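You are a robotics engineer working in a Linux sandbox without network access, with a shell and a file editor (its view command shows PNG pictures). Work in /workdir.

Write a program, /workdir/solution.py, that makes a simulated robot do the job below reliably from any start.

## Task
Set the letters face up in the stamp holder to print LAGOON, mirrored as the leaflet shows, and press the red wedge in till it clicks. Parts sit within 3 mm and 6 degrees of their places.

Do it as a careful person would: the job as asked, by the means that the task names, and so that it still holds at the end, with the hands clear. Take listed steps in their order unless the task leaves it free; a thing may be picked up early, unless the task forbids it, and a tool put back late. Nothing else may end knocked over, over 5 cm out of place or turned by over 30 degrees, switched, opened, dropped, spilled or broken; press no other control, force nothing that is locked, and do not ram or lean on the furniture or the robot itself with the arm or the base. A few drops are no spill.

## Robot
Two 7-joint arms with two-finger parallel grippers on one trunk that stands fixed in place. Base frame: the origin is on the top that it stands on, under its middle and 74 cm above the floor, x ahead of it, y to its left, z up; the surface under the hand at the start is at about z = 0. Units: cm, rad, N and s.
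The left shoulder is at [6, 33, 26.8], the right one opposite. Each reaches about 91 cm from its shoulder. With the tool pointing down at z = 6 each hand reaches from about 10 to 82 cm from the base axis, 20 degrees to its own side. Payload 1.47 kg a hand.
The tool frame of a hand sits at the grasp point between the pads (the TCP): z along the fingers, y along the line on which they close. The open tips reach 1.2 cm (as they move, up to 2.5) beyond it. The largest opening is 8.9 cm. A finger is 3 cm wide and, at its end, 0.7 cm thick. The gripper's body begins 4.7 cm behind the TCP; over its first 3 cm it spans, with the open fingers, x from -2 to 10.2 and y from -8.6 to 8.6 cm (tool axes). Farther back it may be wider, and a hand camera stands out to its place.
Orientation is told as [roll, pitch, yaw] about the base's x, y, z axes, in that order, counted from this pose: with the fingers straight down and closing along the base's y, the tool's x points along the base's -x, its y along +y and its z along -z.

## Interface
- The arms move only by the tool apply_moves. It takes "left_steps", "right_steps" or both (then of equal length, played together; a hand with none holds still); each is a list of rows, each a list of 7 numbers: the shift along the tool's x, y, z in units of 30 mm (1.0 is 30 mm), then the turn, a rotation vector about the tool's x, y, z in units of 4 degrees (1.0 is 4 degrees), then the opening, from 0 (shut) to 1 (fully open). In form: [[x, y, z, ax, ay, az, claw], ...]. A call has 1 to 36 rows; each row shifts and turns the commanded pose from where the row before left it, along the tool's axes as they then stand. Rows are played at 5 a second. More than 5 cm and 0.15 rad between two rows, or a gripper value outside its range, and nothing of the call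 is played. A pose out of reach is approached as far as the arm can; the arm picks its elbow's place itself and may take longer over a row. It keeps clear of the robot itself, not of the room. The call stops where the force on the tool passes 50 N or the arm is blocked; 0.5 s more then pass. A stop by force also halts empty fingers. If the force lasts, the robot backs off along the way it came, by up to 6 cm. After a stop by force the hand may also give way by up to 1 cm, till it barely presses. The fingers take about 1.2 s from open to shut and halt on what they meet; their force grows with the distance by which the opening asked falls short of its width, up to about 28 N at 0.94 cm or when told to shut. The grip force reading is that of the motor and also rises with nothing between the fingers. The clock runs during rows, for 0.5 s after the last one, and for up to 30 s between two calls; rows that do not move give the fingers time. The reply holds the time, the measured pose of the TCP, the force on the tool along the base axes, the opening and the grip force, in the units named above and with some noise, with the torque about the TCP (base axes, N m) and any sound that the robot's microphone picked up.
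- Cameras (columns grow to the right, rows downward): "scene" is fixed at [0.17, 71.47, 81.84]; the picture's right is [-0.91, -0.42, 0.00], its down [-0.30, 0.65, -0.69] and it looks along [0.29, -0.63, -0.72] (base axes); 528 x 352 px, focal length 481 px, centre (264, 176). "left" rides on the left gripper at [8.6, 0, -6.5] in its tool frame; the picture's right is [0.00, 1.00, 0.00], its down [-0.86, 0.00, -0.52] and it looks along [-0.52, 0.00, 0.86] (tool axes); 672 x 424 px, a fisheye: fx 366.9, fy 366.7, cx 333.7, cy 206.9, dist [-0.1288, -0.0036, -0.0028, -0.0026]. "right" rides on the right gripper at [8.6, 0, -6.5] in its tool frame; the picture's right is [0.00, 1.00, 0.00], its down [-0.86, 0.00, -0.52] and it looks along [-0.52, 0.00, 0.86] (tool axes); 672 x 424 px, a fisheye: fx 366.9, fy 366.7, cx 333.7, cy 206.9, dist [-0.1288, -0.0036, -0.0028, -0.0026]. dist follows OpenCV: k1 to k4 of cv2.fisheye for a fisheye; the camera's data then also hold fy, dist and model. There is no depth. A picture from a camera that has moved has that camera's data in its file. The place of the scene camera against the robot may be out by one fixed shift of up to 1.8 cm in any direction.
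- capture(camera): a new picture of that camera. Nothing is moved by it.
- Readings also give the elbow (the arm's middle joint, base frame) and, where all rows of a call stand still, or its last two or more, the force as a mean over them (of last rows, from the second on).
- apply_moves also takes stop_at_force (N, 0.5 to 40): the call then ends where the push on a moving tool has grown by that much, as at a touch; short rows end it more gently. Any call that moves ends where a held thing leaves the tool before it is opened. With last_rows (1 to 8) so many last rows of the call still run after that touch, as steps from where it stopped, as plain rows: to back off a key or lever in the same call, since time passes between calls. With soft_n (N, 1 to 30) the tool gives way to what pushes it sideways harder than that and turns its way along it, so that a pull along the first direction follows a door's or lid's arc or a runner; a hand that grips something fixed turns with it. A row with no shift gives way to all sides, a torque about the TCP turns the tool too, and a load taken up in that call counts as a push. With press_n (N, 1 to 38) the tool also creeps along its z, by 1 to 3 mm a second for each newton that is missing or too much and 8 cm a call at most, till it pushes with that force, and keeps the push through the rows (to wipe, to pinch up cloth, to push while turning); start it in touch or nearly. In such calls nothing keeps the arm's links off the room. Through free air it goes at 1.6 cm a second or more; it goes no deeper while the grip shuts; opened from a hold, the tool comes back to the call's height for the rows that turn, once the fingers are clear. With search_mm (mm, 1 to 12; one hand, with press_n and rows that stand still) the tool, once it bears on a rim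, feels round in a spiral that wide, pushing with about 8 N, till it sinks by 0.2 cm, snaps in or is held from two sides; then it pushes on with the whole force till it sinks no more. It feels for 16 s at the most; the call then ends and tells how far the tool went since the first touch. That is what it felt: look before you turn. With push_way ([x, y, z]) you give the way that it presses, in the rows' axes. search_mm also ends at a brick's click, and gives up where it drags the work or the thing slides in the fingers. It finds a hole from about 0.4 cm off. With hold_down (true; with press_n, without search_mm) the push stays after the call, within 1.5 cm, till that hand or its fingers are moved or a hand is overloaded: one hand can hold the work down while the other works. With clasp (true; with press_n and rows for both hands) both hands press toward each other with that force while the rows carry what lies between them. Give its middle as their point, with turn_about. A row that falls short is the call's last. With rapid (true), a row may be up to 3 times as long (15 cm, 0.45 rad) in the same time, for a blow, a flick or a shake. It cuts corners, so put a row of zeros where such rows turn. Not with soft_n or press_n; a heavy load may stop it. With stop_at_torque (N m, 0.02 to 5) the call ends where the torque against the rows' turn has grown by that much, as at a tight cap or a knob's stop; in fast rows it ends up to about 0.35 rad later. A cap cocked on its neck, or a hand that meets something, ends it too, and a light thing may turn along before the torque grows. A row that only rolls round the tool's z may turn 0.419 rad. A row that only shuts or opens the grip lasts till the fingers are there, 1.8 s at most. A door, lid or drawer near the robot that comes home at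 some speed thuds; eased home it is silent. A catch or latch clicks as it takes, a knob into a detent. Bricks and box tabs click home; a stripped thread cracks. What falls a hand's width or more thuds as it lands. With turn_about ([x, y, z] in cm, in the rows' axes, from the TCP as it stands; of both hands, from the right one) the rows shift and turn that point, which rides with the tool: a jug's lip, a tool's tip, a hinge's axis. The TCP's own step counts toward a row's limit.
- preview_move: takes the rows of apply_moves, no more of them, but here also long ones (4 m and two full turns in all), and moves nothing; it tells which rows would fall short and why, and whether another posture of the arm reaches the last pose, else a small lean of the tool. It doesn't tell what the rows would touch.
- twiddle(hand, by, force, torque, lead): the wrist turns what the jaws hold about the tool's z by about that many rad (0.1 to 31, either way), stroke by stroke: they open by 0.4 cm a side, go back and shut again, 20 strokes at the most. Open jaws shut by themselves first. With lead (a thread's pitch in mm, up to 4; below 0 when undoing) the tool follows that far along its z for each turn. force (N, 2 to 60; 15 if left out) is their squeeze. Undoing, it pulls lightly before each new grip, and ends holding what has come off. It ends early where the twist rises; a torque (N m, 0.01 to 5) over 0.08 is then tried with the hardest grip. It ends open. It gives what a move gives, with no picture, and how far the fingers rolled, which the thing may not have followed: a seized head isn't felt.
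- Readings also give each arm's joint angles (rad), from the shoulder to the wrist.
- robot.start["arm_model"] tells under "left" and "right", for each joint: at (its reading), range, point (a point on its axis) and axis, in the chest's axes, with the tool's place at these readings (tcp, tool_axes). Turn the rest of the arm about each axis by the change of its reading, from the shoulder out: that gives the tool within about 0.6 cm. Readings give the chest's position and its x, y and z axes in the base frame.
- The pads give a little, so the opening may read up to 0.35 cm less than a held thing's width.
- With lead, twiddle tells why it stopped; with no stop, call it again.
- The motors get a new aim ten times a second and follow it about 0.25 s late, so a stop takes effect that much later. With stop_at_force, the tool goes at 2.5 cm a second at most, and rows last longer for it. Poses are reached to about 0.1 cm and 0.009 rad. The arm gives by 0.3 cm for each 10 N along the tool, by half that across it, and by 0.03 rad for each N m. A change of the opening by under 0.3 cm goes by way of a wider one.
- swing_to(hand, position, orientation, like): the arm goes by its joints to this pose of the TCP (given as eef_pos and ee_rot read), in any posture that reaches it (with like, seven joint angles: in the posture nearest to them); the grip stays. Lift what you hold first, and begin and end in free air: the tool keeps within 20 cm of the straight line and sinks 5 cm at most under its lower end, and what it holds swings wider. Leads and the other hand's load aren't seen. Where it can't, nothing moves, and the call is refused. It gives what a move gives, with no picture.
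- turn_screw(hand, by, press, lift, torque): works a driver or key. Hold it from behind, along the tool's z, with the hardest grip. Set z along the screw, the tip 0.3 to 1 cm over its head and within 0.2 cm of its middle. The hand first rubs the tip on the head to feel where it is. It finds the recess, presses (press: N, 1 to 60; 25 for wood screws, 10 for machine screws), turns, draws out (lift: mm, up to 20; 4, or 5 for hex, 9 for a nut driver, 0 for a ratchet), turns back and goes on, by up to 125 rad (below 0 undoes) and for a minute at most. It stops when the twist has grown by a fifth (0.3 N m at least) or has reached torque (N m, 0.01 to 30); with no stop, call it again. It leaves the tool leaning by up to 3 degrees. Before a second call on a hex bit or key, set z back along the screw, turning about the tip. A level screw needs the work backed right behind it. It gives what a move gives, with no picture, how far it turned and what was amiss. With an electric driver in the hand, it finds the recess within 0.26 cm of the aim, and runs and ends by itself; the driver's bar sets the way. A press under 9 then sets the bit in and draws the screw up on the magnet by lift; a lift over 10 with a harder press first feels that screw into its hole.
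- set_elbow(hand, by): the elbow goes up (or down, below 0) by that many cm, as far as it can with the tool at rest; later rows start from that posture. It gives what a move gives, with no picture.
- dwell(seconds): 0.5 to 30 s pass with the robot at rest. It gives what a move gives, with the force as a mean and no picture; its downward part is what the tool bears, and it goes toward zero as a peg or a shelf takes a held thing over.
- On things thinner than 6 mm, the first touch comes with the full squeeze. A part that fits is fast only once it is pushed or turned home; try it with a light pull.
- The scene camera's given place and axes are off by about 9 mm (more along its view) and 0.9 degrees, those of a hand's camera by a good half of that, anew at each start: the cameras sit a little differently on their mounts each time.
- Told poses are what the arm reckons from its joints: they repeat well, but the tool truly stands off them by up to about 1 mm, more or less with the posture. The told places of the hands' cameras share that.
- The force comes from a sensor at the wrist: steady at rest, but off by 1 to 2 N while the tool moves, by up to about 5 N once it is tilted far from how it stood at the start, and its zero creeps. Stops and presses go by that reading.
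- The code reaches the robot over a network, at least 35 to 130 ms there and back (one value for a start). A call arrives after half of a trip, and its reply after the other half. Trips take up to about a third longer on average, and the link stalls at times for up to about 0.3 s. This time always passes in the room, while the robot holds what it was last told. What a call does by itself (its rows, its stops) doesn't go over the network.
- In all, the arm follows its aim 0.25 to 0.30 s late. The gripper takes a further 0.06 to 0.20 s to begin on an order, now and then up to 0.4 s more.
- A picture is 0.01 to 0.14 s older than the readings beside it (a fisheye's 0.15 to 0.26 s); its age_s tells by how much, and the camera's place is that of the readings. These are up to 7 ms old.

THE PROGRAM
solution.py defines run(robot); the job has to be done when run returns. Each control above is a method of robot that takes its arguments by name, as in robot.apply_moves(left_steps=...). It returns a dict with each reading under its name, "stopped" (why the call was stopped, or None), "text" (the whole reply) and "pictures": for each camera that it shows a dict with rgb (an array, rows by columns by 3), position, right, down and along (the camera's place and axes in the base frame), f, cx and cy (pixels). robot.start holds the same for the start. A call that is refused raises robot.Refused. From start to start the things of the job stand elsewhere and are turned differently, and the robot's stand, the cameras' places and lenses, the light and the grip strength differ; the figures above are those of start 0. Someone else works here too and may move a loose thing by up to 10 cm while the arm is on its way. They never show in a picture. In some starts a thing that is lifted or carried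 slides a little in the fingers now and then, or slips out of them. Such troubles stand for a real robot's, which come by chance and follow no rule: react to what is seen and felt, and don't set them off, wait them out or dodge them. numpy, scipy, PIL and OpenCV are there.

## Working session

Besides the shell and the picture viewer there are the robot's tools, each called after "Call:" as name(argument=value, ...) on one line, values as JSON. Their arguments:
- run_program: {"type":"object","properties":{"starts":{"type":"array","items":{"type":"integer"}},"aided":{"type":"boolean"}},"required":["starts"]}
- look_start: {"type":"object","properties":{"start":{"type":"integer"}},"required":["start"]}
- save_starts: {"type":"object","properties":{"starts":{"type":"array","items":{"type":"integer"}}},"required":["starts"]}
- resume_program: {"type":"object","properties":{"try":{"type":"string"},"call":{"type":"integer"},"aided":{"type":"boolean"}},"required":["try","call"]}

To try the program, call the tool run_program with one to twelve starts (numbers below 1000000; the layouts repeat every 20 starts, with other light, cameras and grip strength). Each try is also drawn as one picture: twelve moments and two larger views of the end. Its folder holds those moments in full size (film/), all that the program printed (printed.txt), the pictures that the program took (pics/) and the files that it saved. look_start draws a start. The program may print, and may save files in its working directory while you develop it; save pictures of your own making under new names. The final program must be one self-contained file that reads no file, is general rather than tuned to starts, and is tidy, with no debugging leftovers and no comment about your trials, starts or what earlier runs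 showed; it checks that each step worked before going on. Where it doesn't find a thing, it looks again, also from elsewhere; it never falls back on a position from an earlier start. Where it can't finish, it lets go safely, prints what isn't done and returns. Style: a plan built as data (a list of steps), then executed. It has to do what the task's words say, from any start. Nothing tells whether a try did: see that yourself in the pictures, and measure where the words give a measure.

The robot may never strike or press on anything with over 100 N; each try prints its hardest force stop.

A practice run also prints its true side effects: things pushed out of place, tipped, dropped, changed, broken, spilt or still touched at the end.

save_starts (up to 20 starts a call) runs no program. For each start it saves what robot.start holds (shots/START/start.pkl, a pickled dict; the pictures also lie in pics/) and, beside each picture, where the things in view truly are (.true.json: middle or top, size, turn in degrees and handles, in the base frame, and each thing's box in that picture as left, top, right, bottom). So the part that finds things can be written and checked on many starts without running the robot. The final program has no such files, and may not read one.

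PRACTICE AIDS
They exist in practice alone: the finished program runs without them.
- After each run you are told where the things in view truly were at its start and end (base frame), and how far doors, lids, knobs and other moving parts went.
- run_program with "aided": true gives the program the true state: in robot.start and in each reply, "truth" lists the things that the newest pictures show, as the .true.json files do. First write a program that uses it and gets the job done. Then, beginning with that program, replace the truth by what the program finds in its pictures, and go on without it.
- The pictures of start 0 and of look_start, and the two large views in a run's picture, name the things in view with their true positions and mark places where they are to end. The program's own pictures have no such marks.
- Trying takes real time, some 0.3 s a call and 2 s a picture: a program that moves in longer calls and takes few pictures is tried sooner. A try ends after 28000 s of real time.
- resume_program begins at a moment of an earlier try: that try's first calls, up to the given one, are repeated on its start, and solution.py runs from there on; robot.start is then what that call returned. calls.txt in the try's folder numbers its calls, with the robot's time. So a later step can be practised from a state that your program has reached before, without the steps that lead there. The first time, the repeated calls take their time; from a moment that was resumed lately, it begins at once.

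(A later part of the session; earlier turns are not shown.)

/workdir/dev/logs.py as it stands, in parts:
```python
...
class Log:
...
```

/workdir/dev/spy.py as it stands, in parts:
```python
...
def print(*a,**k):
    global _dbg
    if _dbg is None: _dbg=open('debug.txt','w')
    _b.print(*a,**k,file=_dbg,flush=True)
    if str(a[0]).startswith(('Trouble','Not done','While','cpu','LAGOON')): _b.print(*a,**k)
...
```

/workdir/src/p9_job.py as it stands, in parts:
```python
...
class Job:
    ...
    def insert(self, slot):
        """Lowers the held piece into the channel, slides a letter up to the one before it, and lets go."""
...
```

```bash
cd /workdir && cat src/p1_base.py src/p2_arm.py src/p6_bench.py src/p7_hand.py src/p8_grasp.py
```

```text
"""Sets LAGOON in the stamp holder and locks the line with the red wedge.

Lengths are in cm and angles in rad unless a name says otherwise. A pose is a 4 x 4 matrix in the base frame.
A piece's own axes: x along the line of type (towards the teal stop once it is set), y up the letter, z out of its face.
"""
import itertools
import re
from collections import Counter
from contextlib import suppress
from dataclasses import dataclass
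from functools import lru_cache, partial
from typing import Callable

import cv2
import numpy as np
from numpy.lib.stride_tricks import sliding_window_view
from scipy.sparse import csr_matrix
from scipy.spatial.transform import Rotation

# ------------------------------------------------------------------ the kit

WORD = "LAGOON"
WEDGE = "wedge"
LETTER_WIDTHS = {"L": 1.8, "A": 2.1, "G": 2.4, "O": 2.6, "N": 2.0, "C": 2.2, "E": 1.6, "M": 2.7}
LETTER_DEPTH = 2.8
LETTER_HEIGHT = 2.35
LETTER_CHAMFER = (0.12, 0.25)
WEDGE_SIZE = (1.4, 2.8, 2.2)
WEDGE_CHAMFER = (0.22, 0.3)
STROKE_WIDTH = 0.25


def arc(first, last, count):
    return [(np.cos(angle), np.sin(angle)) for angle in np.radians(np.linspace(first, last, count))]


# The strokes as they stand on the faces, mirrored, in a square from -1 to 1.
STROKES = {"L": [[(0.8, 1), (0.8, -1), (-1, -1)]],
           "A": [[(-1, -1), (0, 1), (1, -1)], [(-0.68, -0.36), (0.68, -0.36)]],
           "G": [arc(133, -172, 17) + [(-0.1, -0.14)]],
           "O": [arc(0, 360, 21)],
           "N": [[(-1, 1), (-1, -1), (1, 1), (1, -1)]],
           "C": [arc(133, -133, 15)],
           "E": [[(-1, 1), (0.87, 1), (0.87, -1), (-1, -1)], [(0.87, 0), (-0.7, 0)]],
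           "M": [[(-1, -1), (-1, 1), (0, -0.42), (1, 1), (1, -1)]]}

BOARD_SIZE = np.array([62.0, 26.0, 1.2])
HOLDER_OUTSIDE = np.array([8.55, 2.05])
CHANNEL = np.array([7.585, 1.485])
CHANNEL_FLOOR = 3.2
RAIL_TOP = 4.0
LEAFLET_SIZE = np.array([42.0, 19.3, 26.5])
WALL_FREE = np.array([60.0, 30.0])

# ------------------------------------------------------------------ geometry

X, Y, Z = np.eye(3)
DOWN = np.diag([-1.0, 1.0, -1.0])
CORNERS = np.array(list(itertools.product((-1.0, 1.0), repeat=3)))


class Trouble(Exception):
    """A step did not work; the text says why."""


def unit(v):
    return v / (np.linalg.norm(v, axis=-1, keepdims=True) + 1e-12)


def distance_to_line(points, start, end):
    run = end - start
    share = np.clip((points - start) @ run / (run @ run), 0, 1)
    return np.linalg.norm(points - start - share[..., None] * run, axis=-1)


def turn(vector):
    return Rotation.from_rotvec(vector).as_matrix()


def turn_vector(matrix):
    return Rotation.from_matrix(matrix).as_rotvec()


def frame(position=(0, 0, 0), axes=np.eye(3)):
    position, axes = np.asarray(position, float), np.asarray(axes, float)
    pose = np.zeros(np.broadcast_shapes(position.shape[:-1], axes.shape[:-2]) + (4, 4))
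    pose[..., :3, :3], pose[..., :3, 3], pose[..., 3, 3] = axes, position, 1.0
    return pose


def flat(x, y, yaw, z=0.0):
    return frame((x, y, z), turn(yaw * Z))


def inverse(pose):
    return np.linalg.inv(pose)


def carry(pose, points):
    """Points given in a pose's axes, told in its parent's."""
    return np.asarray(points, float) @ np.swapaxes(pose[..., :3, :3], -1, -2) + pose[..., None, :3, 3]


def spot(pose, point):
    return pose[:3, :3] @ np.asarray(point, float) + pose[:3, 3]


def shifted(pose, by):
    return frame(by) @ pose


def nudged(pose, change):
    """A pose shifted and turned in its own axes by six numbers."""
    change = np.asarray(change, float)
    return pose @ frame(change[..., :3], turn(change[..., 3:6]))


def heading(pose):
    return np.arctan2(pose[1, 0], pose[0, 0])


def wrapped(angle, period=2 * np.pi):
    return (angle + period / 2) % period - period / 2


def tool_axes(yaw, lean=0.0):
    """Fingers down, turned about the vertical, then leant about their closing line (above 0 lifts the camera)."""
    return turn(yaw * Z) @ DOWN @ turn(lean * Y)


def grid(*axes):
    return np.array(list(itertools.product(*axes)), float)


@dataclass
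class Box:
    pose: np.ndarray
    size: np.ndarray

    @property
    def centre(self):
        return self.pose[:3, 3]

    def corners(self):
        return carry(self.pose, CORNERS * self.size / 2)

    def distance(self, points):
        out = np.abs((points - self.centre) @ self.pose[:3, :3]) - self.size / 2
        return np.linalg.norm(np.maximum(out, 0), axis=-1) + np.minimum(out.max(-1), 0)

    def hides(self, eye, points):
        """Whether the box lies between the eye and each point."""
        start = (eye - self.centre) @ self.pose[:3, :3]
        way = (points - eye) @ self.pose[:3, :3] + 1e-9
        a, b = (-self.size / 2 - start) / way, (self.size / 2 - start) / way
        enter, leave = np.minimum(a, b).max(-1), np.maximum(a, b).min(-1)
        return (enter < leave) & (enter < 0.995) & (leave > 0)


def span(low, high, pose=np.eye(4)):
    low, high = np.array(low, float), np.array(high, float)
    return Box(pose @ frame((low + high) / 2), np.abs(high - low))


# ------------------------------------------------------------------ the robot's shape

FULL_GAP = 8.88
STAND = [span((-4.5, -4.5, 0), (4.5, 4.5, 8)), span((-14, -3.5, 6), (7.5, 3.5, 14)),
         span((-2.5, -2.5, 0), (2.5, 2.5, 90), frame((0.5, 0, 11), turn(-0.28 * Y)))]


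def tip_reach(gap):
    """How far the finger tips stand beyond the TCP; the fingers ride on links 5.5 cm long."""
    return np.sqrt(5.5 ** 2 - (gap / 2 - 0.89) ** 2) - 3.0


def finger_boxes(gap, pose=np.eye(4)):
    tip, inner = tip_reach(gap), gap / 2
    sections = (1.5, 0.7, 0, 2.2), (1.5, 1.4, 2.0, 5.4), (1.8, 4.1, 5.0, 9.0)
    return [span((-x, side * inner, tip - top), (x, side * (inner + thick), tip - low), pose)
            for side in (-1, 1) for x, thick, low, top in sections]


def hand_balls(gap):
    """The hand as balls (x, y, z, radius) in the tool's axes; the first group is the lower part of the fingers."""
    tip, inner = tip_reach(gap), gap / 2
    across = np.linspace(-1.3, 1.3, 7)
    fingers = [(x, side * (inner + out), tip - up, 0.2) for side in (-1, 1) for x in across
               for out, up in ((0.2, 0.2), (0.5, 0.2), (0.2, 0.9), (0.5, 0.9), (0.2, 1.6), (1.2, 2.2), (1.2, 3.4))]
    body = [(x, side * (inner + out), tip - up, 1.0) for side in (-1, 1) for x in (-0.9, 0.9)
            for out, up in ((0.9, 4.6), (2.2, 5.8), (3.2, 6.4), (3.0, 8.0))]
    body += [(0, y, -6.8, 2.1) for y in (-2.5, 0, 2.5)]
    body += [(0, y, z, 3.7) for y in (-1.6, 1.6) for z in (-10, -13)]
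    body += [(x, y, z, 1.0) for x, z in ((9.2, -5.7), (7.8, -5.9), (9.4, -7.6)) for y in (-1.2, 1.2)]
    body += [(7.4, 0, -9, 1.6), (5.6, 0, -11.5, 1.6)]
    body += [(0, 0, z, 4.6) for z in (-16, -19.5, -23, -26)]
    return np.array(fingers), np.array(body)


class Chain:
    """One arm's kinematics, for many postures at a time."""

    def __init__(self, start, hand):
        model = start["arm_model"][hand]
        chest = frame(start["chest position"], np.array(start["chest axes"]).T)
        self.at, self.range = np.array(model["at"]), np.array(model["range"])
        self.points = carry(chest, model["point"])
        self.axes = unit(np.array(model["axis"]) @ chest[:3, :3].T)
        self.tool = chest @ frame(model["tcp"], np.array(model["tool_axes"]).T)
        self.shoulder = self.points[0]
        self.sense = np.sign(self.axes[0, 2])

    def forward(self, q):
        """The tool's pose, and a point on each joint's axis with that axis."""
        q = np.atleast_2d(q)
        link, points, axes = np.tile(np.eye(4), (len(q), 1, 1)), [], []
        for point, axis, angle in zip(self.points, self.axes, (q - self.at).T):
            points.append(link[:, :3, :3] @ point + link[:, :3, 3])
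            axes.append(link[:, :3, :3] @ axis)
            joint = turn(angle[:, None] * axis)
            link = link @ frame(point - joint @ point, joint)
        return link @ self.tool, np.stack(points, 1), np.stack(axes, 1)

    def solve(self, poses):
        """Postures with the elbow up, in the arm's own upright plane, and whether each is of use."""
        poses = np.reshape(poses, (-1, 4, 4))
        wrist = poses[:, :3, 3] - 12 * poses[:, :3, 2] - self.shoulder
        bearing = np.arctan2(wrist[:, 1], wrist[:, 0])
        yaw = np.arctan2(-poses[:, 0, 1], poses[:, 1, 1])
        q = np.tile([0, -0.2, 0, 2.2, 0, 1.1, 0], (len(poses), 1))
        q[:, 0], q[:, 6] = self.sense * bearing, self.sense * wrapped(bearing - yaw + np.pi)
        free = [0, 1, 3, 4, 5, 6]
        for _ in range(24):
            tool, points, axes = self.forward(q)
            miss = np.c_[(poses - tool)[:, :3, 3] / 30, turn_vector(poses[:, :3, :3] @ tool[:, :3, :3].swapaxes(1, 2))]
            if np.abs(miss).max() < 1e-4:
                break
            effect = np.concatenate([np.cross(axes, tool[:, None, :3, 3] - points) / 30, axes], 2)[:, free]
            step = np.linalg.solve(effect @ effect.swapaxes(1, 2) + 1e-4 * np.eye(6), effect @ miss[..., None])[..., 0]
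            q[:, free] += step / np.maximum(1, np.abs(step).max(1, keepdims=True) / 0.4)
        q[:, [0, 4, 6]] = wrapped(q[:, [0, 4, 6]])
        spare = np.minimum(q - self.range[:, 0], self.range[:, 1] - q)
        usable = (spare > [0.1, 0.1, 0, 0.04, 0.2, 0.2, 0.08]).all(1) & (q[:, 3] > 0.6) & (q[:, 5] > 0.2)
        return q, usable & (np.abs(miss).max(1) < 2e-3)

    def balls(self, q):
        """The tool's pose and the links as balls: those about the shoulder, and those from the elbow on."""
        tool, points, axes = self.forward(q)
        shoulder, upper, elbow, wrist = (points[:, i] for i in (1, 2, 3, 5))
        forearm = unit(wrist - elbow)
        bend = wrist - axes[:, 4] * np.sum((wrist - elbow) * axes[:, 4], 1, keepdims=True)
        near = [(shoulder * [1, 1, t], 5.0) for t in (0.15, 0.3, 0.45, 0.6, 0.75)] + [(shoulder * [1, 1, -0.05], 6.6)]
        near += [(shoulder + axes[:, 1] * side + (upper - shoulder) * t, 5.4)
                 for side, t in ((-1.5, 0), (4, 0), (9, 0), (9, 0.25), (7, 0.45))]
        near += [(shoulder + (upper - shoulder) * t, 5.4) for t in (0.5, 0.65, 0.8)]
        far = [(elbow + axes[:, 3] * side, 5.5) for side in (-5, 0, 5)]
        far += [(bend + (wrist - bend) * t, 5.0) for t in (0.1, 0.3, 0.5, 0.7)]
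        far += [(wrist + axes[:, 5] * side - forearm * back, 4.6) for side in (-3, 3) for back in (0, 5)]
        return tool, *(np.stack([np.c_[c, np.full(len(c), r)] for c, r in group], 1) for group in (near, far))


def place_balls(poses, balls):
    centres = carry(poses, balls[:, :3])
    return np.concatenate([centres, np.broadcast_to(balls[:, 3:], centres.shape[:-1] + (1,))], -1)


def room_to_boxes(balls, boxes):
    room = np.full(balls.shape[:-2], np.inf)
    for box in boxes:
        room = np.minimum(room, (box.distance(balls[..., :3]) - balls[..., 3]).min(-1))
    return room


def room_to_balls(a, b):
    apart = np.linalg.norm(a[..., :, None, :3] - b[..., None, :, :3], axis=-1)
    return (apart - a[..., :, None, 3] - b[..., None, :, 3]).min((-1, -2))



# ------------------------------------------------------------------ what is known of the table

ORDER = [*WORD, WEDGE]
TABLE = span((-100, -200, -10), (200, 200, 0))


def slot_pose(slot):
    """Where a piece belongs, in the holder's axes: the letters close up to the teal stop, the wedge amid the rest."""
    size = SHAPES[ORDER[slot]].size
    start = CHANNEL[0] - sum(LETTER_WIDTHS[letter] for letter in WORD[:slot])
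    middle = (start - CHANNEL[0]) / 2 if ORDER[slot] == WEDGE else start - size[0] / 2
    return frame((middle, 0, CHANNEL_FLOOR + size[2] / 2))


class Bench:
    """The holder and the leaflet, the pieces that are set and loose, and places with something not yet read."""

    def __init__(self):
        self.holder = None
        self.leaflet = None
        self.mapped = False
        self.line, self.loose, self.unread = [], [], []

    def leaflet_boxes(self):
        """Until the leaflet has been seen, all that lies beyond the board counts as leaflet."""
        half, foot = LEAFLET_SIZE[0] / 2 + 0.3, self.leaflet
        if foot is None:
            half, foot = 40, self.holder @ frame(BOARD_SIZE[1] / 2 * Y)
        return [span((-half, -0.2, -1), (half, 19, 28.5), leaflet_front(foot)),
                span((-half, 0, 0), (half, 20, 3), foot)]

    def holder_boxes(self):
        """The cleats with the holder's foot, and its walls."""
        walls = [span(side * np.r_[CHANNEL * along - HOLDER_OUTSIDE * (1 - along), 0],
                      np.r_[side * HOLDER_OUTSIDE, RAIL_TOP], self.holder) for side in (-1, 1) for along in np.eye(2)]
        return [span((-9.5, -3.0, 0), (9.5, 3.0, 2.2), self.holder),
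                span(np.r_[-HOLDER_OUTSIDE, 0], np.r_[HOLDER_OUTSIDE, CHANNEL_FLOOR], self.holder), *walls]

    def wall_boxes(self):
        """The table stands in a corner: the arms keep out of what lies behind the leaflet and far past the teal end."""
        return [span(low, (200, 200, 200), self.holder) for low in ((WALL_FREE[0], -200, 0), (-200, WALL_FREE[1], 0))]

    def obstacles(self, but=None):
        """All that the arms keep clear of: the less is known, the more."""
        if self.holder is None:
            return [TABLE, span((20, -200, 0), (200, 200, LEAFLET_SIZE[2])), span((58, -200, 0), (200, 200, 200))]
        if not self.mapped:
            return [Box(shifted(TABLE.pose, 6 * Z), TABLE.size), *self.leaflet_boxes(), *self.wall_boxes()]
        return [TABLE, Box(shifted(self.holder, BOARD_SIZE[2] / 2 * Z), BOARD_SIZE), *self.holder_boxes(),
                *self.leaflet_boxes(), *self.wall_boxes(),
                *(piece.box for piece in self.line + self.loose if piece is not but),
                *(Box(frame(place), np.array([4.0, 4.0, 4.2])) for place in self.unread)]

    def known(self):
        """All that is accounted for, with a margin."""
        boxes = [*self.holder_boxes(), *(piece.box for piece in self.line + self.loose)]
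        return self.leaflet_boxes() + [Box(box.pose, box.size + 0.5) for box in boxes]

    def enter(self, piece, place=None):
        """Notes what has been read at a place, unless it is a piece that is known already."""
        self.unread = [other for other in self.unread if place is None or not np.allclose(other, place)]
        if piece is not None and self.is_vacant(piece.centre):
            self.loose.append(piece)

    def blockers(self, place):
        """What may hide a piece at a place."""
        board = Box(shifted(self.holder, BOARD_SIZE[2] / 2 * Z), BOARD_SIZE - 0.1)
        near = [box for box in self.holder_boxes() if box.distance(place) < 5]
        near += [piece.box for piece in self.line + self.loose if 1.3 < np.linalg.norm(piece.centre - place) < 7]
        return [board, self.leaflet_boxes()[0], *near]

    def floors(self, point, reach):
        """The heights of the level surfaces within reach of a point."""
        x, y, _ = np.abs(spot(inverse(self.holder), point))
< truncated lines 354-427 >
...one, margins=ROOMY):
        """For each posture, the room that is left over the margins (of the fingers and load, of all else)."""
        tool, near, far = self.chain.balls(q)
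        fingers, body = hand_balls(self.gap if gap is None else gap)
        if load is not None:
            fingers = np.vstack([fingers, np.c_[load.corners(), np.zeros(8)]])
        fingers, body = place_balls(tool, fingers), place_balls(tool, body)
        moving = np.concatenate([body, far], 1)
        whole = np.concatenate([moving, near, fingers[:, ::7]], 1)
        return np.min([room_to_boxes(fingers, boxes) - margins[0],
                       room_to_boxes(moving, boxes) - margins[1],
                       room_to_boxes(whole, STAND) - 1.5,
                       room_to_balls(np.concatenate([body[:, :-2], fingers[:, ::7]], 1), near[:, :9]) - 2.8,
                       room_to_balls(whole, self.other.balls()) - 3.0], axis=0)

    def travel_cost(self, q, start=None):
        return (np.abs(q - (self.q if start is None else start)) * [1.5, 1.5, 1, 1, 1, 1, 0.7]).max(-1)

    def route(self, pose, q, berth):
        """Poses with their postures that lead to the goal by clear swings, wide ones with a further berth midway."""
        boxes = self.bench.obstacles()
        inward = -self.bench.holder[:3, 1] if self.bench.holder is not None else -X
        lifts = [np.zeros(3), 5 * Z, 9 * Z + 5 * inward, 18 * Z + 5 * inward, 10 * Z - 6 * inward]
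        hubs = [frame(self.chain.shoulder * [1, 1, 0] + turn(bearing * Z) @ (33, 0, height), tool_axes(bearing + yaw))
                for bearing, yaw, height in grid(self.chain.sense * np.array([0.2, 0.8]), (np.pi, 2.0, -2.0), (20, 36))]
        poses = [shifted(end, lift) for end in (self.pose, pose) for lift in lifts] + hubs
        postures, usable = self.chain.solve(np.array(poses))
        first, last = 0, len(lifts)
        postures[first], postures[last], usable[first], usable[last] = self.q, q, True, True
        room = self.slack(postures, boxes, load=self.load)
        least = min(0.0, room[first] - 0.15, room[last] - 0.15)
        nodes = np.flatnonzero(usable & (room >= least))
        cost = np.array([self.travel_cost(postures, start) + 0.5 for start in postures])
        clear = {}

        def is_clear(a, b):
            if (a, b) not in clear:
                shares = np.linspace(0, 1, int(8 + 16 * cost[a, b]))
                way = postures[a] + shares[:, None] * (postures[b] - postures[a])
                further = berth * np.minimum(1, 1.5 * (cost[a, b] - 0.5) * np.minimum(shares, 1 - shares))
                clear[a, b] = self.slack(way, boxes, None, self.load, np.add.outer(ROOMY, further)).min() >= least
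            return clear[a, b]

        between = [n for n in nodes if n not in (first, last)]
        ways = [(first, *via, last) for count in range(3) for via in itertools.permutations(between, count)]
        ways += [(first, a, b, c, last) for a in between if a < last for b in between if b >= 2 * last
                 for c in between if last < c < 2 * last]
        for way in sorted(ways, key=lambda w: sum(cost[a, b] for a, b in zip(w, w[1:]))):
            legs = list(zip(way, way[1:]))
            if all(clear.get(leg, True) for leg in legs) and all(is_clear(*leg) for leg in legs):
                return [(poses[n], postures[n]) for n in way[1:]]
        return []

    # ---- moves

    def swing(self, pose, q):
        angles = Rotation.from_matrix(pose[:3, :3] @ DOWN).as_euler("xyz")
        self.note(self.robot.swing_to(hand=self.name, position=pose[:3, 3].tolist(), orientation=angles.tolist(),
                                      like=q.tolist()))
        self.aim = self.pose if self.stopped else pose

    def travel(self, pose):
        """Goes through free air to a pose; tells whether it got there."""
        q, usable = self.chain.solve(pose)
        self.stopped = ""
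        for berth in (4, 10, 0) if usable[0] else ():
            with suppress(self.robot.Refused):
                for leg in self.route(pose, q[0], berth):
                    self.swing(*leg)
                    if self.stopped:
                        break
            if self.stopped:
                break
            if self.is_at(pose):
                return True
        self.barred.append(pose)
        return False

    def is_at(self, pose):
        off = inverse(pose) @ self.pose
        return np.linalg.norm(off[:3, 3]) < 0.5 and np.linalg.norm(turn_vector(off[:3, :3])) < 0.1

    def may_try(self, poses):
        """For each pose, whether it differs enough from all those that the arm has failed to get to."""
        fresh = np.ones(len(poses), bool)
        for pose in self.barred:
            off = inverse(pose) @ poses
            fresh &= (np.linalg.norm(off[:, :3, 3], axis=1) > 1.5) | (np.trace(off[:, :3, :3], 0, 1, 2) < 2.98)
        return fresh

    def rows(self, pose, step):
        shift, twist = (pose - self.aim)[:3, 3], turn_vector(self.aim[:3, :3].T @ pose[:3, :3])
        count = int(np.clip(np.ceil(max(np.linalg.norm(shift) / step, np.linalg.norm(twist) / 0.1)), 1, 34))
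        return [[*((self.aim[:3, :3] @ turn(twist * i / count)).T @ shift / count / ROW_SHIFT).tolist(),
                 *(twist / count / ROW_TURN).tolist(), self.claw] for i in range(count)]

    def line(self, pose, step=2.5, **guards):
        """Goes straight to a pose; tells whether it got there without a stop."""
        self.note(self.robot.apply_moves(**{self.name + "_steps": self.rows(pose, step)}, **guards))
        arrived = not (self.stopped or self.fell_short)
        if arrived:
            self.aim = pose
        elif "force on the tool changed" in self.stopped:
            self.aim = frame(self.pose[:3, 3], pose[:3, :3])
        else:
            self.aim = self.pose
        return arrived

    def set_gap(self, gap):
        self.claw = float(np.clip(gap / FULL_GAP, 0, 1))
        self.note(self.robot.apply_moves(**{self.name + "_steps": [[0, 0, 0, 0, 0, 0, self.claw]] * 2}))
        if self.stopped:
            self.aim = self.pose

    # ---- looking

    def look(self, target, side, distance, within=0.5, yaws=ALL_YAWS):
        """A picture of a point from about that direction and distance, or None where there is no way to take it."""
        side = unit(np.asarray(side, float))
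        axes = np.array([tool_axes(yaw, lean) for yaw, lean in grid(yaws, np.radians([-30, -15, 0, 15, 30, 45]))])
        poses, costs = [], []
        for (across, down), farther in itertools.product(PICTURE_SPOTS, (0, 3, 7)):
            rays = axes @ self.camera[:3, :3] @ unit(np.array([across, down, 1.0]))
            off = np.arccos(np.clip(-rays @ side, -1, 1))
            places = target - rays * (distance + farther) - axes @ self.camera[:3, 3]
            poses.append(frame(places, axes)[off < within])
            costs.append(4 * off[off < within] + 0.12 * farther + np.hypot(across, down))
        poses, costs = np.concatenate(poses), np.concatenate(costs)
        boxes = self.bench.obstacles()
        for batch in np.array_split(np.argsort(costs), max(1, len(costs) // 150)):
            if not len(batch):
                break
            q, usable = self.chain.solve(poses[batch])
            usable &= (self.slack(q, boxes, load=self.load) > 0) & self.may_try(poses[batch])
            usable &= [not any(box.hides(eye, target[None])[0] for box in self.bench.leaflet_boxes())
                       for eye in (poses[batch] @ self.camera)[:, :3, 3]]
            for index in batch[usable][np.argsort((costs[batch] + 0.35 * self.travel_cost(q))[usable])][:4]:
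                if self.travel(poses[index]):
                    return self.picture()
        return None



# ------------------------------------------------------------------ planning grasps

HOVER = 5.0
SPARE_GAP = 1.1
TIGHT = (0.2, 0.7)
STEEPEST_LEAN = np.radians(66)
RESTS = [(0, Z), (1, X), (1, -X), (1, Y), (1, -Y), (2, -Z)]


@dataclass(eq=False)
class Grasp:
    """The tool's pose in a piece's axes, the width between the pads, and the area in cm2 that a pad covers."""
    tool: np.ndarray
    width: float
    hold: float = 0.0


def hover_over(tools):
    """The poses from which the open fingers come down to these."""
    closing = tools[..., :3, 1]
    return frame(HOVER * unit(Z - closing * closing[..., 2:])) @ tools


def points_down(tool):
    return tool[2, 2] < -np.cos(STEEPEST_LEAN)


def workable(hand, tools, width, boxes, load=None):
    """For each tool pose: its hover's posture, and whether the arm can come down to it with room for open fingers."""
    tools, gap = np.reshape(tools, (-1, 4, 4)), width + SPARE_GAP
    (low, low_ok), (high, high_ok) = hand.chain.solve(tools), hand.chain.solve(hover_over(tools))
    usable = low_ok & high_ok & (np.abs(high - low).max(1) < 0.8) & hand.may_try(hover_over(tools))
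    for share, opening in ((0, width), (0, gap), (0.25, gap), (0.6, gap)):
        if usable.any():
            usable[usable] = hand.slack((low + share * (high - low))[usable], boxes, opening, None, TIGHT) > 0
    if usable.any():
        usable[usable] = hand.slack(high[usable], boxes, gap, load) > -0.6
    return high, usable


def setting_grasps(piece):
    """From above across the letter's depth, the pads set off so that they stay clear of the piece before it."""
    width, depth, height = piece.size
    point = width / 2 - 1.55, 0, 1.15 - height / 2 + tip_reach(depth)
    return [Grasp(frame(point, tool_axes(yaw)), depth) for yaw in (0, np.pi)]


def plan_setting(hand, bench, piece):
    """The piece's pose, turned round where it looks the same so, with a grasp by which it can be set; or None."""
    if not (piece.upright and piece.sure):
        return None
    options = [(piece.pose @ flip, grasp) for flip in same_looks(piece.kind) for grasp in setting_grasps(piece)]
    q, usable = workable(hand, [pose @ grasp.tool for pose, grasp in options], piece.size[1], bench.obstacles(piece))
    if not usable.any():
        return None
    costs = hand.travel_cost(q) - hand.slack(q, bench.leaflet_boxes()).clip(0, 3)
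    return options[np.where(usable, costs, np.inf).argmin()]


@lru_cache
def grasp_families(kind):
    """For each way of closing on a piece and of coming at it: (width, tool poses at many offsets, their holds)."""
    size, families = SHAPES[kind].size, []
    offsets = grid(np.arange(-0.9, 1, 0.3), [0], np.arange(-0.75, 0.7, 0.15))
    for closing, degrees in itertools.product((X, -X, Y, -Y, Z, -Z), range(0, 360, 15)):
        width, approach = size @ np.abs(closing), turn(np.radians(degrees) * closing) @ np.roll(closing, 1)
        axes = np.c_[np.cross(closing, approach), closing, approach]
        side = grid(*[np.linspace(-0.45, 0.45, 10) * length for length in size * (1 - np.abs(closing))]) @ axes
        side = np.unique(side.round(4), axis=0) - offsets[:, None]
        covered = (np.abs(side[..., 0]) < 1.4) & (side[..., 2] < -0.1) & (side[..., 2] > -2.2)
        tools = frame((offsets - tip_reach(width) * Z) @ axes.T, axes)
        families.append((width, tools, covered.mean(1) * size.prod() / width))
    return families


def hand_room(tools, width, boxes):
    """The room that the hand alone has at these poses, over the tight margins."""
    rooms = [room_to_boxes(place_balls(tools, balls), boxes) - margin
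             for gap in (width, width + SPARE_GAP) for balls, margin in zip(hand_balls(gap), TIGHT)]
    return np.min(rooms, 0)


def rest_pose(piece, up):
    """The piece on a floor at z = 0 with one of its own directions up."""
    return frame(piece.size @ np.abs(up) / 2 * Z, next(axes for axes in CUBE_TURNS if axes[2] @ up > 0.9))


def moving_grasps(hand, bench, piece, tips):
    """(grasp, rest pose) pairs by which a piece can be taken up and laid down with so many tips to go, best first."""
    boxes, pairs = bench.obstacles(piece), []
    near = [box for box in boxes if box.distance(piece.centre) < 16]
    for width, tools, holds in grasp_families(piece.kind):
        if not points_down(piece.pose @ tools[0]):
            continue
        rests = [rest_pose(piece, up) for count, up in RESTS if count == tips]
        rests = [rest for rest in rests if points_down(rest @ tools[0]) and abs((rest @ tools[0])[2, 1]) < 0.1]
        if not rests:
            continue
        room = hand_room(piece.pose @ tools, width, near)
        for rest in rests:
            both = np.minimum(room, hand_room(rest @ tools, width, [TABLE]))
            worth = np.where((both > 0) & (holds > 0.3), holds.clip(0, 2.5) + 3 * both.clip(0, 0.3), 0)
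            best = worth.argmax()
            steepness = -(piece.pose @ tools[best])[2, 2] - (rest @ tools[best])[2, 2]
            if worth[best] > 0:
                pairs.append((worth[best] + 2 * steepness, Grasp(tools[best], width, holds[best]), rest))
    for _, grasp, rest in sorted(pairs, key=lambda pair: -pair[0]):
        if workable(hand, piece.pose @ grasp.tool, grasp.width, boxes)[1][0]:
            yield grasp, rest


def resting_places(hand, bench, piece, grasp, rest):
    """Poses on the board at which a piece in this grasp can be laid down, the handiest first."""
    spots, boxes = bench.free_spots(piece), bench.obstacles(piece)
    reach = np.linalg.norm((spots - hand.chain.shoulder)[:, :2], axis=1)
    spots = spots[np.argsort(np.linalg.norm(spots - piece.centre, axis=1) + 2 * np.maximum(np.abs(reach - 42) - 10, 0))]
    for some in np.array_split(spots, max(1, len(spots) // 12)):
        poses = np.array([flat(x, y, yaw, z) @ rest for x, y, z in some for yaw in ALL_YAWS[::2]]).reshape(-1, 4, 4)
        if len(poses):
            q, usable = workable(hand, poses @ grasp.tool, grasp.width, boxes, Box(inverse(grasp.tool), piece.size))
            usable &= room_to_balls(hand.balls(q), hand.other.balls()) > 7
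            yield from poses[usable][np.argsort(hand.travel_cost(q[usable]))][:6]


def is_handy(hand, bench, piece, pose):
    """Whether a piece, once at this pose, could be set or else tipped on towards standing upright."""
    before, moved_piece = bench.loose, Piece(piece.kind, pose)
    bench.loose = [other for other in before if other is not piece]
    if moved_piece.tips_to_go:
        handy = next(moving_grasps(hand, bench, moved_piece, moved_piece.tips_to_go - 1), None)
    else:
        handy = plan_setting(hand, bench, moved_piece)
    bench.loose = before
    return handy is not None


def plan_moving(hand, bench, piece):
    """A grasp and a free place that bring a piece as near as one move can to being ready for setting; or None."""
    for tips in range(min(piece.tips_to_go + 2, 3)):
        for grasp, rest in itertools.islice(moving_grasps(hand, bench, piece, tips), 4):
            for pose in itertools.islice(resting_places(hand, bench, piece, grasp, rest), 12):
                if is_handy(hand, bench, piece, pose):
                    return grasp, pose
    return None
```

```bash
cd /workdir && sed -n 1,80p dev/logs.py && sed -n 280,292p runs/026_start33/calls.txt | cut -c1-400
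```

```text
import sys; sys.path.insert(0,'/workdir/dev')
from load import *
import S as _S
class Log:
    def __init__(s,folder):
        s.folder=folder; s.d=pickle.load(open(folder+'/log.pkl','rb')); s.raw={int(v['tag']):v for v in s.d['views']}; s.cache={}
        last=pickle.loads(s.d['views'][-1]['state']); s.mount=S.Mount(); s.mount.change=last['change']; s.mount.cast=last['cast']
        s.reads=s.d.get('reads',[]); s.calls=s.d['calls']
    def view(s,n):
        if n not in s.cache: s.cache[n]=view_of(s.raw[n],s.d['cam'],s.mount); s.cache[n].call=n
        return s.cache[n]
    def state(s,n): return pickle.loads(s.raw[n]['state'])
    def bench(s,n,loose=True):
        st=s.state(n); B=S.Bench(); B.holder=st['holder']; B.leaflet=st['leaflet']
        if B.leaflet is None: B.leaflet=pickle.loads(s.d['views'][-1]['state'])['leaflet']
        B.line=[S.Piece(k,p) for k,p in st['line']]; B.mapped=True
        if loose: B.loose=[S.Piece(*x) for x in st['loose']]
        return B
    def truth_near(s,calls,p):
        T=[t for n in calls for t in (s.raw[n]['truth'] or []) if 'block' in t['name'] or 'wedge' in t['name']]
        return min(T,key=lambda t:np.linalg.norm((np.array(t['centre'])-p)[:2])) if T else None
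def overlay(v,pc,label='',size=110,zoom=3):
    p=v.pixels(pc.centre); im=cv2.resize(cv2.getRectSubPix(bgr(v.rgb),(size,size),tuple(map(float,p))),None,fx=zoom,fy=zoom,interpolation=cv2.INTER_CUBIC)
    px,al,sh=S.SHAPES[pc.kind].outline.project(v,pc.pose)
    for q in px[sh]: cv2.circle(im,tuple(np.int32((q-p+size/2)*zoom)),1,(255,255,0),-1)
    cv2.putText(im,label,(4,16),0,.5,(0,255,255),1); return im
def tile(ims,cols,out):
    ims=list(ims); 
    while len(ims)%cols: ims.append(np.zeros_like(ims[0]))
    cv2.imwrite(out,np.vstack([np.hstack(ims[i:i+cols]) for i in range(0,len(ims),cols)]))
def tn(t): return '%s tilt%s'%(t['name'][7:12],t['tilt']) if t else None
280 393.2 s capture
281 396.1 s apply_moves
282 400.4 s swing_to
283 401.8 s swing_to
284 402.9 s dwell
285 402.9 s capture
286 403.8 s apply_moves
287 405.9 s apply_moves
288 407.3 s apply_moves
289 409.2 s apply_moves
290 411.2 s swing_to
291 412.2 s dwell
292 412.3 s capture
```

```bash
cd /workdir && sed -n 55,99p src/p6_bench.py && sed -n 1,60p src/p7_hand.py
```

```text
    def known(self):
        """All that is accounted for, with a margin."""
        boxes = [*self.holder_boxes(), *(piece.box for piece in self.line + self.loose)]
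        return self.leaflet_boxes() + [Box(box.pose, box.size + 0.5) for box in boxes]

    def enter(self, piece, place=None):
        """Notes what has been read at a place, unless it is a piece that is known already."""
        self.unread = [other for other in self.unread if place is None or not np.allclose(other, place)]
        if piece is not None and self.is_vacant(piece.centre):
            self.loose.append(piece)

    def blockers(self, place):
        """What may hide a piece at a place."""
        board = Box(shifted(self.holder, BOARD_SIZE[2] / 2 * Z), BOARD_SIZE - 0.1)
        near = [box for box in self.holder_boxes() if box.distance(place) < 5]
        near += [piece.box for piece in self.line + self.loose if 1.3 < np.linalg.norm(piece.centre - place) < 7]
        return [board, self.leaflet_boxes()[0], *near]

    def floors(self, point, reach):
        """The heights of the level surfaces within reach of a point."""
        x, y, _ = np.abs(spot(inverse(self.holder), point))
        off_board, off_channel = (max(x - half[0], y - half[1]) for half in (BOARD_SIZE / 2, CHANNEL))
        levels = [(0.0, off_board > 0.7 - reach), (BOARD_SIZE[2], off_board < reach and off_channel > -reach),
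                  (CHANNEL_FLOOR, off_channel < reach - 1.0)]
        return [level for level, is_near in levels if is_near] or [CHANNEL_FLOOR]

    def is_vacant(self, point, margin=0.3):
        """Whether a further piece could have its middle at a point."""
        solids = [TABLE, *self.holder_boxes(), *self.leaflet_boxes(), *(piece.box for piece in self.line + self.loose)]
        return all(box.distance(point) > margin for box in solids)

    def is_on_holder(self, piece):
        return bool((np.abs(spot(inverse(self.holder), piece.centre)[:2]) < HOLDER_OUTSIDE + 0.8).all())

    def missing(self):
        """The kinds that the job needs more of than are known."""
        return list((Counter(ORDER) - Counter(piece.kind for piece in self.line + self.loose)).elements())

    def free_spots(self, but=None):
        """Points on the board with room all round, to put a piece down at."""
        spots = carry(self.holder, grid(np.arange(-28, 29, 2), np.arange(-10, 11, 2), [BOARD_SIZE[2]]))
        others = [*self.holder_boxes(), *(piece.box for piece in self.loose if piece is not but),
                  *(Box(frame(place), np.full(3, 3.0)) for place in self.unread)]
        return spots[np.min([box.distance(spots) for box in others], 0) > 4.4]

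# ------------------------------------------------------------------ driving one arm

ROW_SHIFT = 3.0
ROW_TURN = np.radians(4)
ROOMY = (1.2, 1.5)
ALL_YAWS = np.radians(np.arange(0, 360, 15))
PICTURE_SPOTS = [(0, -0.05), (0, -0.3), (0.3, -0.15), (-0.3, -0.15)]


class Hand:
    """One arm: its readings, its moves and the room that it needs."""

    def __init__(self, robot, name, bench):
        self.robot, self.name, self.bench = robot, name, bench
        self.chain = Chain(robot.start, name)
        self.mount = Mount()
        self.other = None
        self.load = None
        self.claw = 1.0
        self.clicked = False
        self.barred = []
        self.note(robot.start)
        self.aim = self.pose
        self.camera = inverse(self.pose) @ told_pose(robot.start["pictures"][name])

    def note(self, reply):
        angles = Rotation.from_euler("xyz", reply[self.name + "_ee_rot"])
        self.pose = frame(reply[self.name + "_eef_pos"], angles.as_matrix() @ DOWN)
        self.q = np.array(reply[self.name + "_joint angles"], float)
        self.gap = float(reply[self.name + "_finger_gap"])
        for sound in re.findall("snap|click|pop", "".join(re.findall("heard:.*", reply["text"]))):
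            self.clicked = sound != "pop"
        self.stopped = reply["stopped"] or ""
        self.fell_short = "out of reach" in reply["text"]

    def picture(self):
        """A picture at rest. Its place is taken from the tool's reading, so that seeing and moving share one frame."""
        self.note(self.robot.dwell(seconds=0.5))
        picture = self.robot.capture(camera=self.name)["pictures"][self.name]
        tool = frame(self.pose[:3, 3], told_pose(picture)[:3, :3] @ self.camera[:3, :3].T)
        return View(picture, self.mount, tool, tool @ self.camera, self.gap)

    # ---- room

    def balls(self, q=None):
        """The whole arm in these postures, or as it stands."""
        tool, near, far = self.chain.balls(self.q if q is None else q)
        return np.concatenate([near, far, place_balls(tool, hand_balls(FULL_GAP)[1])], 1)

    def slack(self, q, boxes, gap=None, load=None, margins=ROOMY):
        """For each posture, the room that is left over the margins (of the fingers and load, of all else)."""
        tool, near, far = self.chain.balls(q)
        fingers, body = hand_balls(self.gap if gap is None else gap)
        if load is not None:
            fingers = np.vstack([fingers, np.c_[load.corners(), np.zeros(8)]])
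        fingers, body = place_balls(tool, fingers), place_balls(tool, body)
        moving = np.concatenate([body, far], 1)
        whole = np.concatenate([moving, near, fingers[:, ::7]], 1)
        return np.min([room_to_boxes(fingers, boxes) - margins[0],
```

```bash
cd /workdir && cat > dev/t40.py <<'EOF'
import sys; sys.path.insert(0,'/workdir/dev')
from logs import *
L=Log(sys.argv[1]); lo,hi=int(sys.argv[2]),int(sys.argv[3])
print(type(L.calls), len(L.calls))
for c in L.calls[lo-2:hi]:
    print({k:(v if k!='text' else v[:700]) for k,v in c.items()} if isinstance(c,dict) else str(c)[:1200]); print()
EOF
python3 dev/t40.py runs/026_start33 286 289 | cut -c1-1500; sed -n '/^Trouble at .set the wedge/,$p' runs/026_start33/debug.txt | cut -c1-220 | head -40
```

```text
<class 'list'> 408
(282, 'swing_to', {'hand': 'right', 'position': [45.75250283241265, -24.840972479699857, 19.22144786568157], 'orientation': [0.00023282130877122498, 1.047320908005457, -2.102386577851945], 'like': [-0.20370917874207572, -0.2677516961580704, 0.0, 2.6873865922425146, 1.4247678604000393, 0.9766394109537901, -2.2863191371625926]}, None, {'stopped': None, 'text': 'time: 400.4\nleft_eef_pos: [-4.02, 83.99, 38.02]\nleft_ee_rot: [-0.003, 0.003, 2.355]\nleft_wrist_force: [-0.4, -0.1, 0.2]\nleft_ft_torque: [0.02, -0.06, 0.01]\nleft_finger_gap: 8.88\nleft_gripper_force: 0.1\nleft_joint angles: [-1.726, 0.171, -0.047, 1.395, 0.012, 1.576, -2.56]\nleft_elbow: [4.22, 43.0, 54.8]\nright_eef_pos: [45.72, -24.87, 19.22]\nright_ee_rot: [-0.005, 1.049, -2.105]\nright_wrist_force: [-0.7, -0.3, 0.4]\nright_ft_torque: [0.0, -0.05, -0.06]\nright_finger_gap: 3.89\nright_gripper_force: 0.0\nright_joint angles: [-0.18, -0.265, -0.026, 2.686, 1.419, 0.977, -2.285]\nright_elbow: [3.41, -32.7, 56.51]\nchest position: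 [-0.01, -0.01, 26.81]\nchest axes: [[1.0, 0.0, 0.0], [0.0, 1.0, 0.0], [0.0, 0.0, 1.0]]', 'time': 400.4, 'left_eef_pos': [-4.02, 83.99, 38.02], 'left_ee_rot': [-0.003, 0.003, 2.355], 'left_wrist_fo

(283, 'swing_to', {'hand': 'right', 'position': [39.75251287908421, -24.851952459559758, 9.22144786568157], 'orientation': [0.00023282130877122498, 1.047320908005457, -2.102386577851945], 'like': [-0.25393875760284335, -0.08650286901532526, 0.0, 2.848928535516386, 1.614077285820957, 0.9855325924993896, -2.7006816950419688]}, None, {'stopped': None, 'text': 'time: 401.8\nleft_eef_pos: [-4.02, 83.99, 38.02]\nleft_ee_rot: [-0.003, 0.003, 2.355]\nleft_wrist_force: [-0.4, 0.2, 0.1]\nleft_ft_torque: [-0.03, -0.06, 0.01]\nleft_finger_gap: 8.88\nleft_gripper_force: 0.1\nleft_joint angles: [-1.726, 0.173, -0.047, 1.393, 0.012, 1.578, -2.56]\nleft_elbow: [4.22, 43.0, 54.8]\nright_eef_pos: [39.76, -24.85, 9.21]\nright_ee_rot: [-0.007, 1.05, -2.107]\nright_wrist_force: [-0.4, -0.4, 0.3]\nright_ft_torque: [0.01, -0.04, -0.01]\nright_finger_gap: 3.89\nright_gripper_force: 0.1\nright_joint angles: [-0.19, -0.082, -0.068, 2.847, 1.607, 0.986, -2.7]\nright_elbow: [8.72, -33.91, 56.4]\nchest position: [-0.01, -0.01, 26.81]\nchest axes: [[1.0, 0.0, 0.0], [0.0, 1.0, 0.0], [0.0, 0.0, 1.0]]', 'time': 401.8, 'left_eef_pos': [-4.02, 83.99, 38.02], 'left_ee_rot': [-0.003, 0.003, 2.355], 'left_wrist_force':

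(284, 'dwell', {'seconds': 0.5}, None, {'stopped': None, 'text': 'time: 402.9\nleft_eef_pos: [-4.02, 83.98, 38.02]\nleft_ee_rot: [-0.003, 0.003, 2.355]\nleft_wrist_force: [-0.4, 0.2, 0.2]\nleft_mean force: [-0.43, 0.2, 0.14]\nleft_ft_torque: [-0.03, -0.06, 0.01]\nleft_finger_gap: 8.88\nleft_gripper_force: 0.0\nleft_joint angles: [-1.726, 0.171, -0.047, 1.395, 0.012, 1.576, -2.56]\nleft_elbow: [4.22, 43.0, 54.8]\nright_eef_pos: [39.76, -24.81, 9.22]\nright_ee_rot: [-0.007, 1.049, -2.105]\nright_wrist_force: [-0.2, -0.7, 0.1]\nright_mean force: [-0.35, -0.63, 0.15]\nright_ft_torque: [0.04, -0.03, 0.04]\nright_finger_gap: 3.89\nright_gripper_force: 0.0\nright_joint angles: [-0.19, -0.084, -0.066, 2.847, 1.607, 0.984, -2.698]\nright_elbow: [8.72, -33.91, 56.4]\nchest position: [-0.01, -0.01, 26.81]\nchest axes: [[1.0, 0.0, 0.0], [0.0, 1.0, 0.0], [0.0, 0.0, 1.0]]', 'time': 402.9, 'left_eef_pos': [-4.02, 83.98, 38.02], 'left_ee_rot': [-0.003, 0.003, 2.355], 'left_wrist_force': [-0.4, 0.2, 0.2], 'left_mean force': [-0.43, 0.2, 0.14], 'left_ft_torque': [-0.03, -0.06, 0.01], 'left_finger_gap': 8.88, 'left_gripper_force': 0.0, 'left_joint angles': [-1.726, 0.171, -0.047, 1.395, 0.012, 1.576,

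(285, 'capture', {'camera': 'right'}, None, {'stopped': None, 'text': 'taken', 'taken': '', 'truth': [{'name': 'letter l block', 'centre': [36.8, -13.6, 4.4], 'size': [1.8, 2.8, 2.5], 'yaw': -90.0, 'tilt': 0, 'foot_top_z': [3.2, 5.7]}, {'name': 'letter a block', 'centre': [36.9, -11.7, 4.4], 'size': [2.1, 2.8, 2.5], 'yaw': -90.0, 'tilt': 0, 'foot_top_z': [3.2, 5.7]}, {'name': 'letter g block', 'centre': [36.9, -9.4, 4.4], 'size': [2.4, 2.8, 2.5], 'yaw': -90.0, 'tilt': 0, 'foot_top_z': [3.2, 5.7]}, {'name': 'letter o block', 'centre': [36.8, -7.0, 4.4], 'size': [2.6, 2.8, 2.5], 'yaw': 90.0, 'tilt': 0, 'foot_top_z': [3.2, 5.7]}, {'name': 'letter o block', 'centre': [36.8, -4.4, 4.4], 'size': [2.6, 2.8, 2.5], 'yaw': 90.0, 'tilt': 0, 'foot_top_z': [3.2, 5.7]}, {'name': 'letter n block', 'centre': [36.9, -2.2, 4.4], 'size': [2.0, 2.8, 2.5], 'yaw': -90.0, 'tilt': 0, 'foot_top_z': [3.2, 5.7]}, {'name': 'red locking wedge', 'centre': [40.9, -22.9, 1.9], 'size': [1.4, 2.8, 2.2], 'yaw': -120.0, 'tilt': 90, 'foot_top_z': [1.2, 2.6]}, {'name': 'letter c block', 'centre': [33.8, -32.0, 2.4], 'size': [2.2, 2.8, 2.5], 'yaw': -90.0, 'tilt': 0, 'foot_top_z': [1.2, 3.7]}, {'name': 'stamp holder', 'c

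(286, 'apply_moves', {'right_steps': [[-0.5867835342815566, -0.02374816969398516, 0.31695042597995376, -0.0858119874347943, -0.00013382161135963968, 0.049535841544639025, 0.43918918918918914]]}, None, {'stopped': None, 'text': "time: 403.8\nleft_eef_pos: [-4.01, 83.99, 38.02]\nleft_ee_rot: [-0.003, 0.003, 2.355]\nleft_wrist_force: [-0.5, 0.3, 0.1]\nleft_ft_torque: [-0.04, -0.08, 0.02]\nleft_finger_gap: 8.88\nleft_gripper_force: 0.1\nleft_joint angles: [-1.726, 0.173, -0.047, 1.393, 0.012, 1.578, -2.56]\nleft_elbow: [4.22, 43.0, 54.8]\nright_eef_pos: [39.65, -24.85, 7.15]\nright_ee_rot: [-0.007, 1.05, -2.116]\nright_wrist_force: [-0.5, -0.5, -0.2]\nright_ft_torque: [0.08, -0.08, -0.02]\nright_finger_gap: 3.89\nright_gripper_force: 0.0\nright_joint angles: [-0.188, 0.009, -0.068, 2.831, 1.667, 0.995, -2.791]\nright_elbow: [11.29, -34.39, 56.12]\nright joints allow a turn about the tool's z of: [5.76, -0.175]\nchest position: [-0.01, -0.01, 26.81]\nchest axes: [[1.0, 0.0, 0.0], [0.0, 1.0, 0.0], [0.0, 0.0, 1.0]]", 'time': 403.8, 'left_eef_pos': [-4.01, 83.99, 38.02], 'left_ee_rot': [-0.003, 0.003, 2.355], 'left_wrist_force': [-0.5, 0.3, 0.1], 'left_ft_torque': [-0.04, -0.08, 0.02], 'le

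Trouble at 'set the wedge (piece 7)': the fingers can't get down beside the wedge
   [313] enter M [29.3  10.49  2.38] tilt0 yaw-90 at None sup 0.88
   [313] enter C [ 33.78 -31.99   2.38] tilt0 yaw-90 at None sup 0.91
   [313] enter E [39.29 18.98  2.38] tilt0 yaw-90 at None sup 0.77
   [331] enter wedge [ 40.87 -22.94   1.9 ] tilt90 yaw3 at [ 40.85 -23.01   1.9 ] sup 0.78
   [335] slot 0 (array([ 0.03, -0.01]), 0.1) sup 0.77 0.86
   [335] slot 1 (array([-0.08,  0.05]), 0.4) sup 0.76 0.84
   [335] slot 2 (array([-0.  ,  0.05]), 0.1) sup 0.76 0.89
   [335] slot 3 (array([-0.01, -0.01]), 0.1) sup 0.76 0.92
   [335] slot 4 (array([ 0.01, -0.01]), 0.1) sup 0.76 0.93
   [335] slot 5 (array([0.01, 0.06]), 0.4) sup 0.76 0.90
Done: find the pieces
   [338] slot 0 (array([ 0.01, -0.01]), 0.4) sup 0.78 0.86
   [338] slot 1 (array([0.03, 0.05]), -0.5) sup 0.78 0.84
   [338] slot 2 (array([-0.  ,  0.05]), 0.1) sup 0.78 0.90
   [338] slot 3 (array([-0.01, -0.01]), 0.1) sup 0.78 0.92
   [338] slot 4 (array([ 0.01, -0.02]), -0.1) sup 0.78 0.93
   [338] slot 5 (array([0.01, 0.06]), 0.4) sup 0.78 0.91
Done: proofread the line
   [343] again True wedge [ 40.8  -22.97   1.9 ] tilt90 yaw-1 sup 0.77 true king  [40.9, -22.9, 1.9] tilt90 yaw-120.0
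   [347] t490 picked True gap 2.81 w 2.8 hold 0.4
   [351] held wedge shift [-0.05  0.   -0.06] turn [ 0.02 -0.06 -0.02] sup 0.79 first 0.78 true king  [38.8, -21.0, 7.2] tilt0 yaw150.0 [ 38.83 -21.02   7.32]
   [353] t502 apply_moves stopped in row 8 (right hand): the force on the tool changed [] pos [40.83, -22.16, 4.6] F [0.2, -0.4, 0.9] gap 2.81 
   [374] enter wedge [ 38.8 -21.    2.3] tilt0 yaw149 at [ 38.84 -21.01   2.3 ] sup 0.37
   [378] again True wedge [ 38.75 -20.98   2.3 ] tilt0 yaw-30 sup 0.93 true king  [38.8, -21.0, 2.3] tilt0 yaw150.0
   [382] t540 picked True gap 2.81 w 2.8 hold 0.0
   [386] held wedge shift [ 0.01 -0.   -0.11] turn [ 0.    0.19 -0.  ] sup 0.96 first 0.95 true king  [36.8, -0.3, 8.0] tilt0 yaw90.0 [36.8  -0.31  8.14]
   [386] holder [0.07 0.01] -0.35 deg sup 0.85
   [389] t551 apply_moves stopped in row 13 (right hand): the force on the tool change ['heard: snap'] pos [36.83, 0.62, 6.83] F [-0.1, 1.2, 0.0] gap 2.81 
   [393] slot 6 (array([-0.14,  0.02]), -0.2) sup 0.76 0.99
Done: set the wedge (piece 7)
   [398] t566 apply_moves stopped in row 15 (right hand): the force on the tool change [] pos [36.77, 0.11, 7.9] F [-0.4, -0.1, 0.9] gap 0.0 
Done: press the wedge till it clicks
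   [404] slot 0 (array([-0.04, -0.05]), -0.2) sup 0.84 0.87
   [404] slot 1 (array([-0.09,  0.  ]), 0.4) sup 0.84 0.85
   [404] slot 2 (array([0.01, 0.02]), -0.0) sup 0.84 0.90
   [404] slot 3 (array([-0.  , -0.03]), 0.3) sup 0.84 0.90
   [404] slot 4 (array([ 0.01, -0.03]), -0.2) sup 0.84 0.92
   [404] slot 5 (array([0.02, 0.05]), 0.1) sup 0.84 0.92
   [404] slot 6 (array([-0.09, -0.02]), -0.6) sup 0.84 0.99
```

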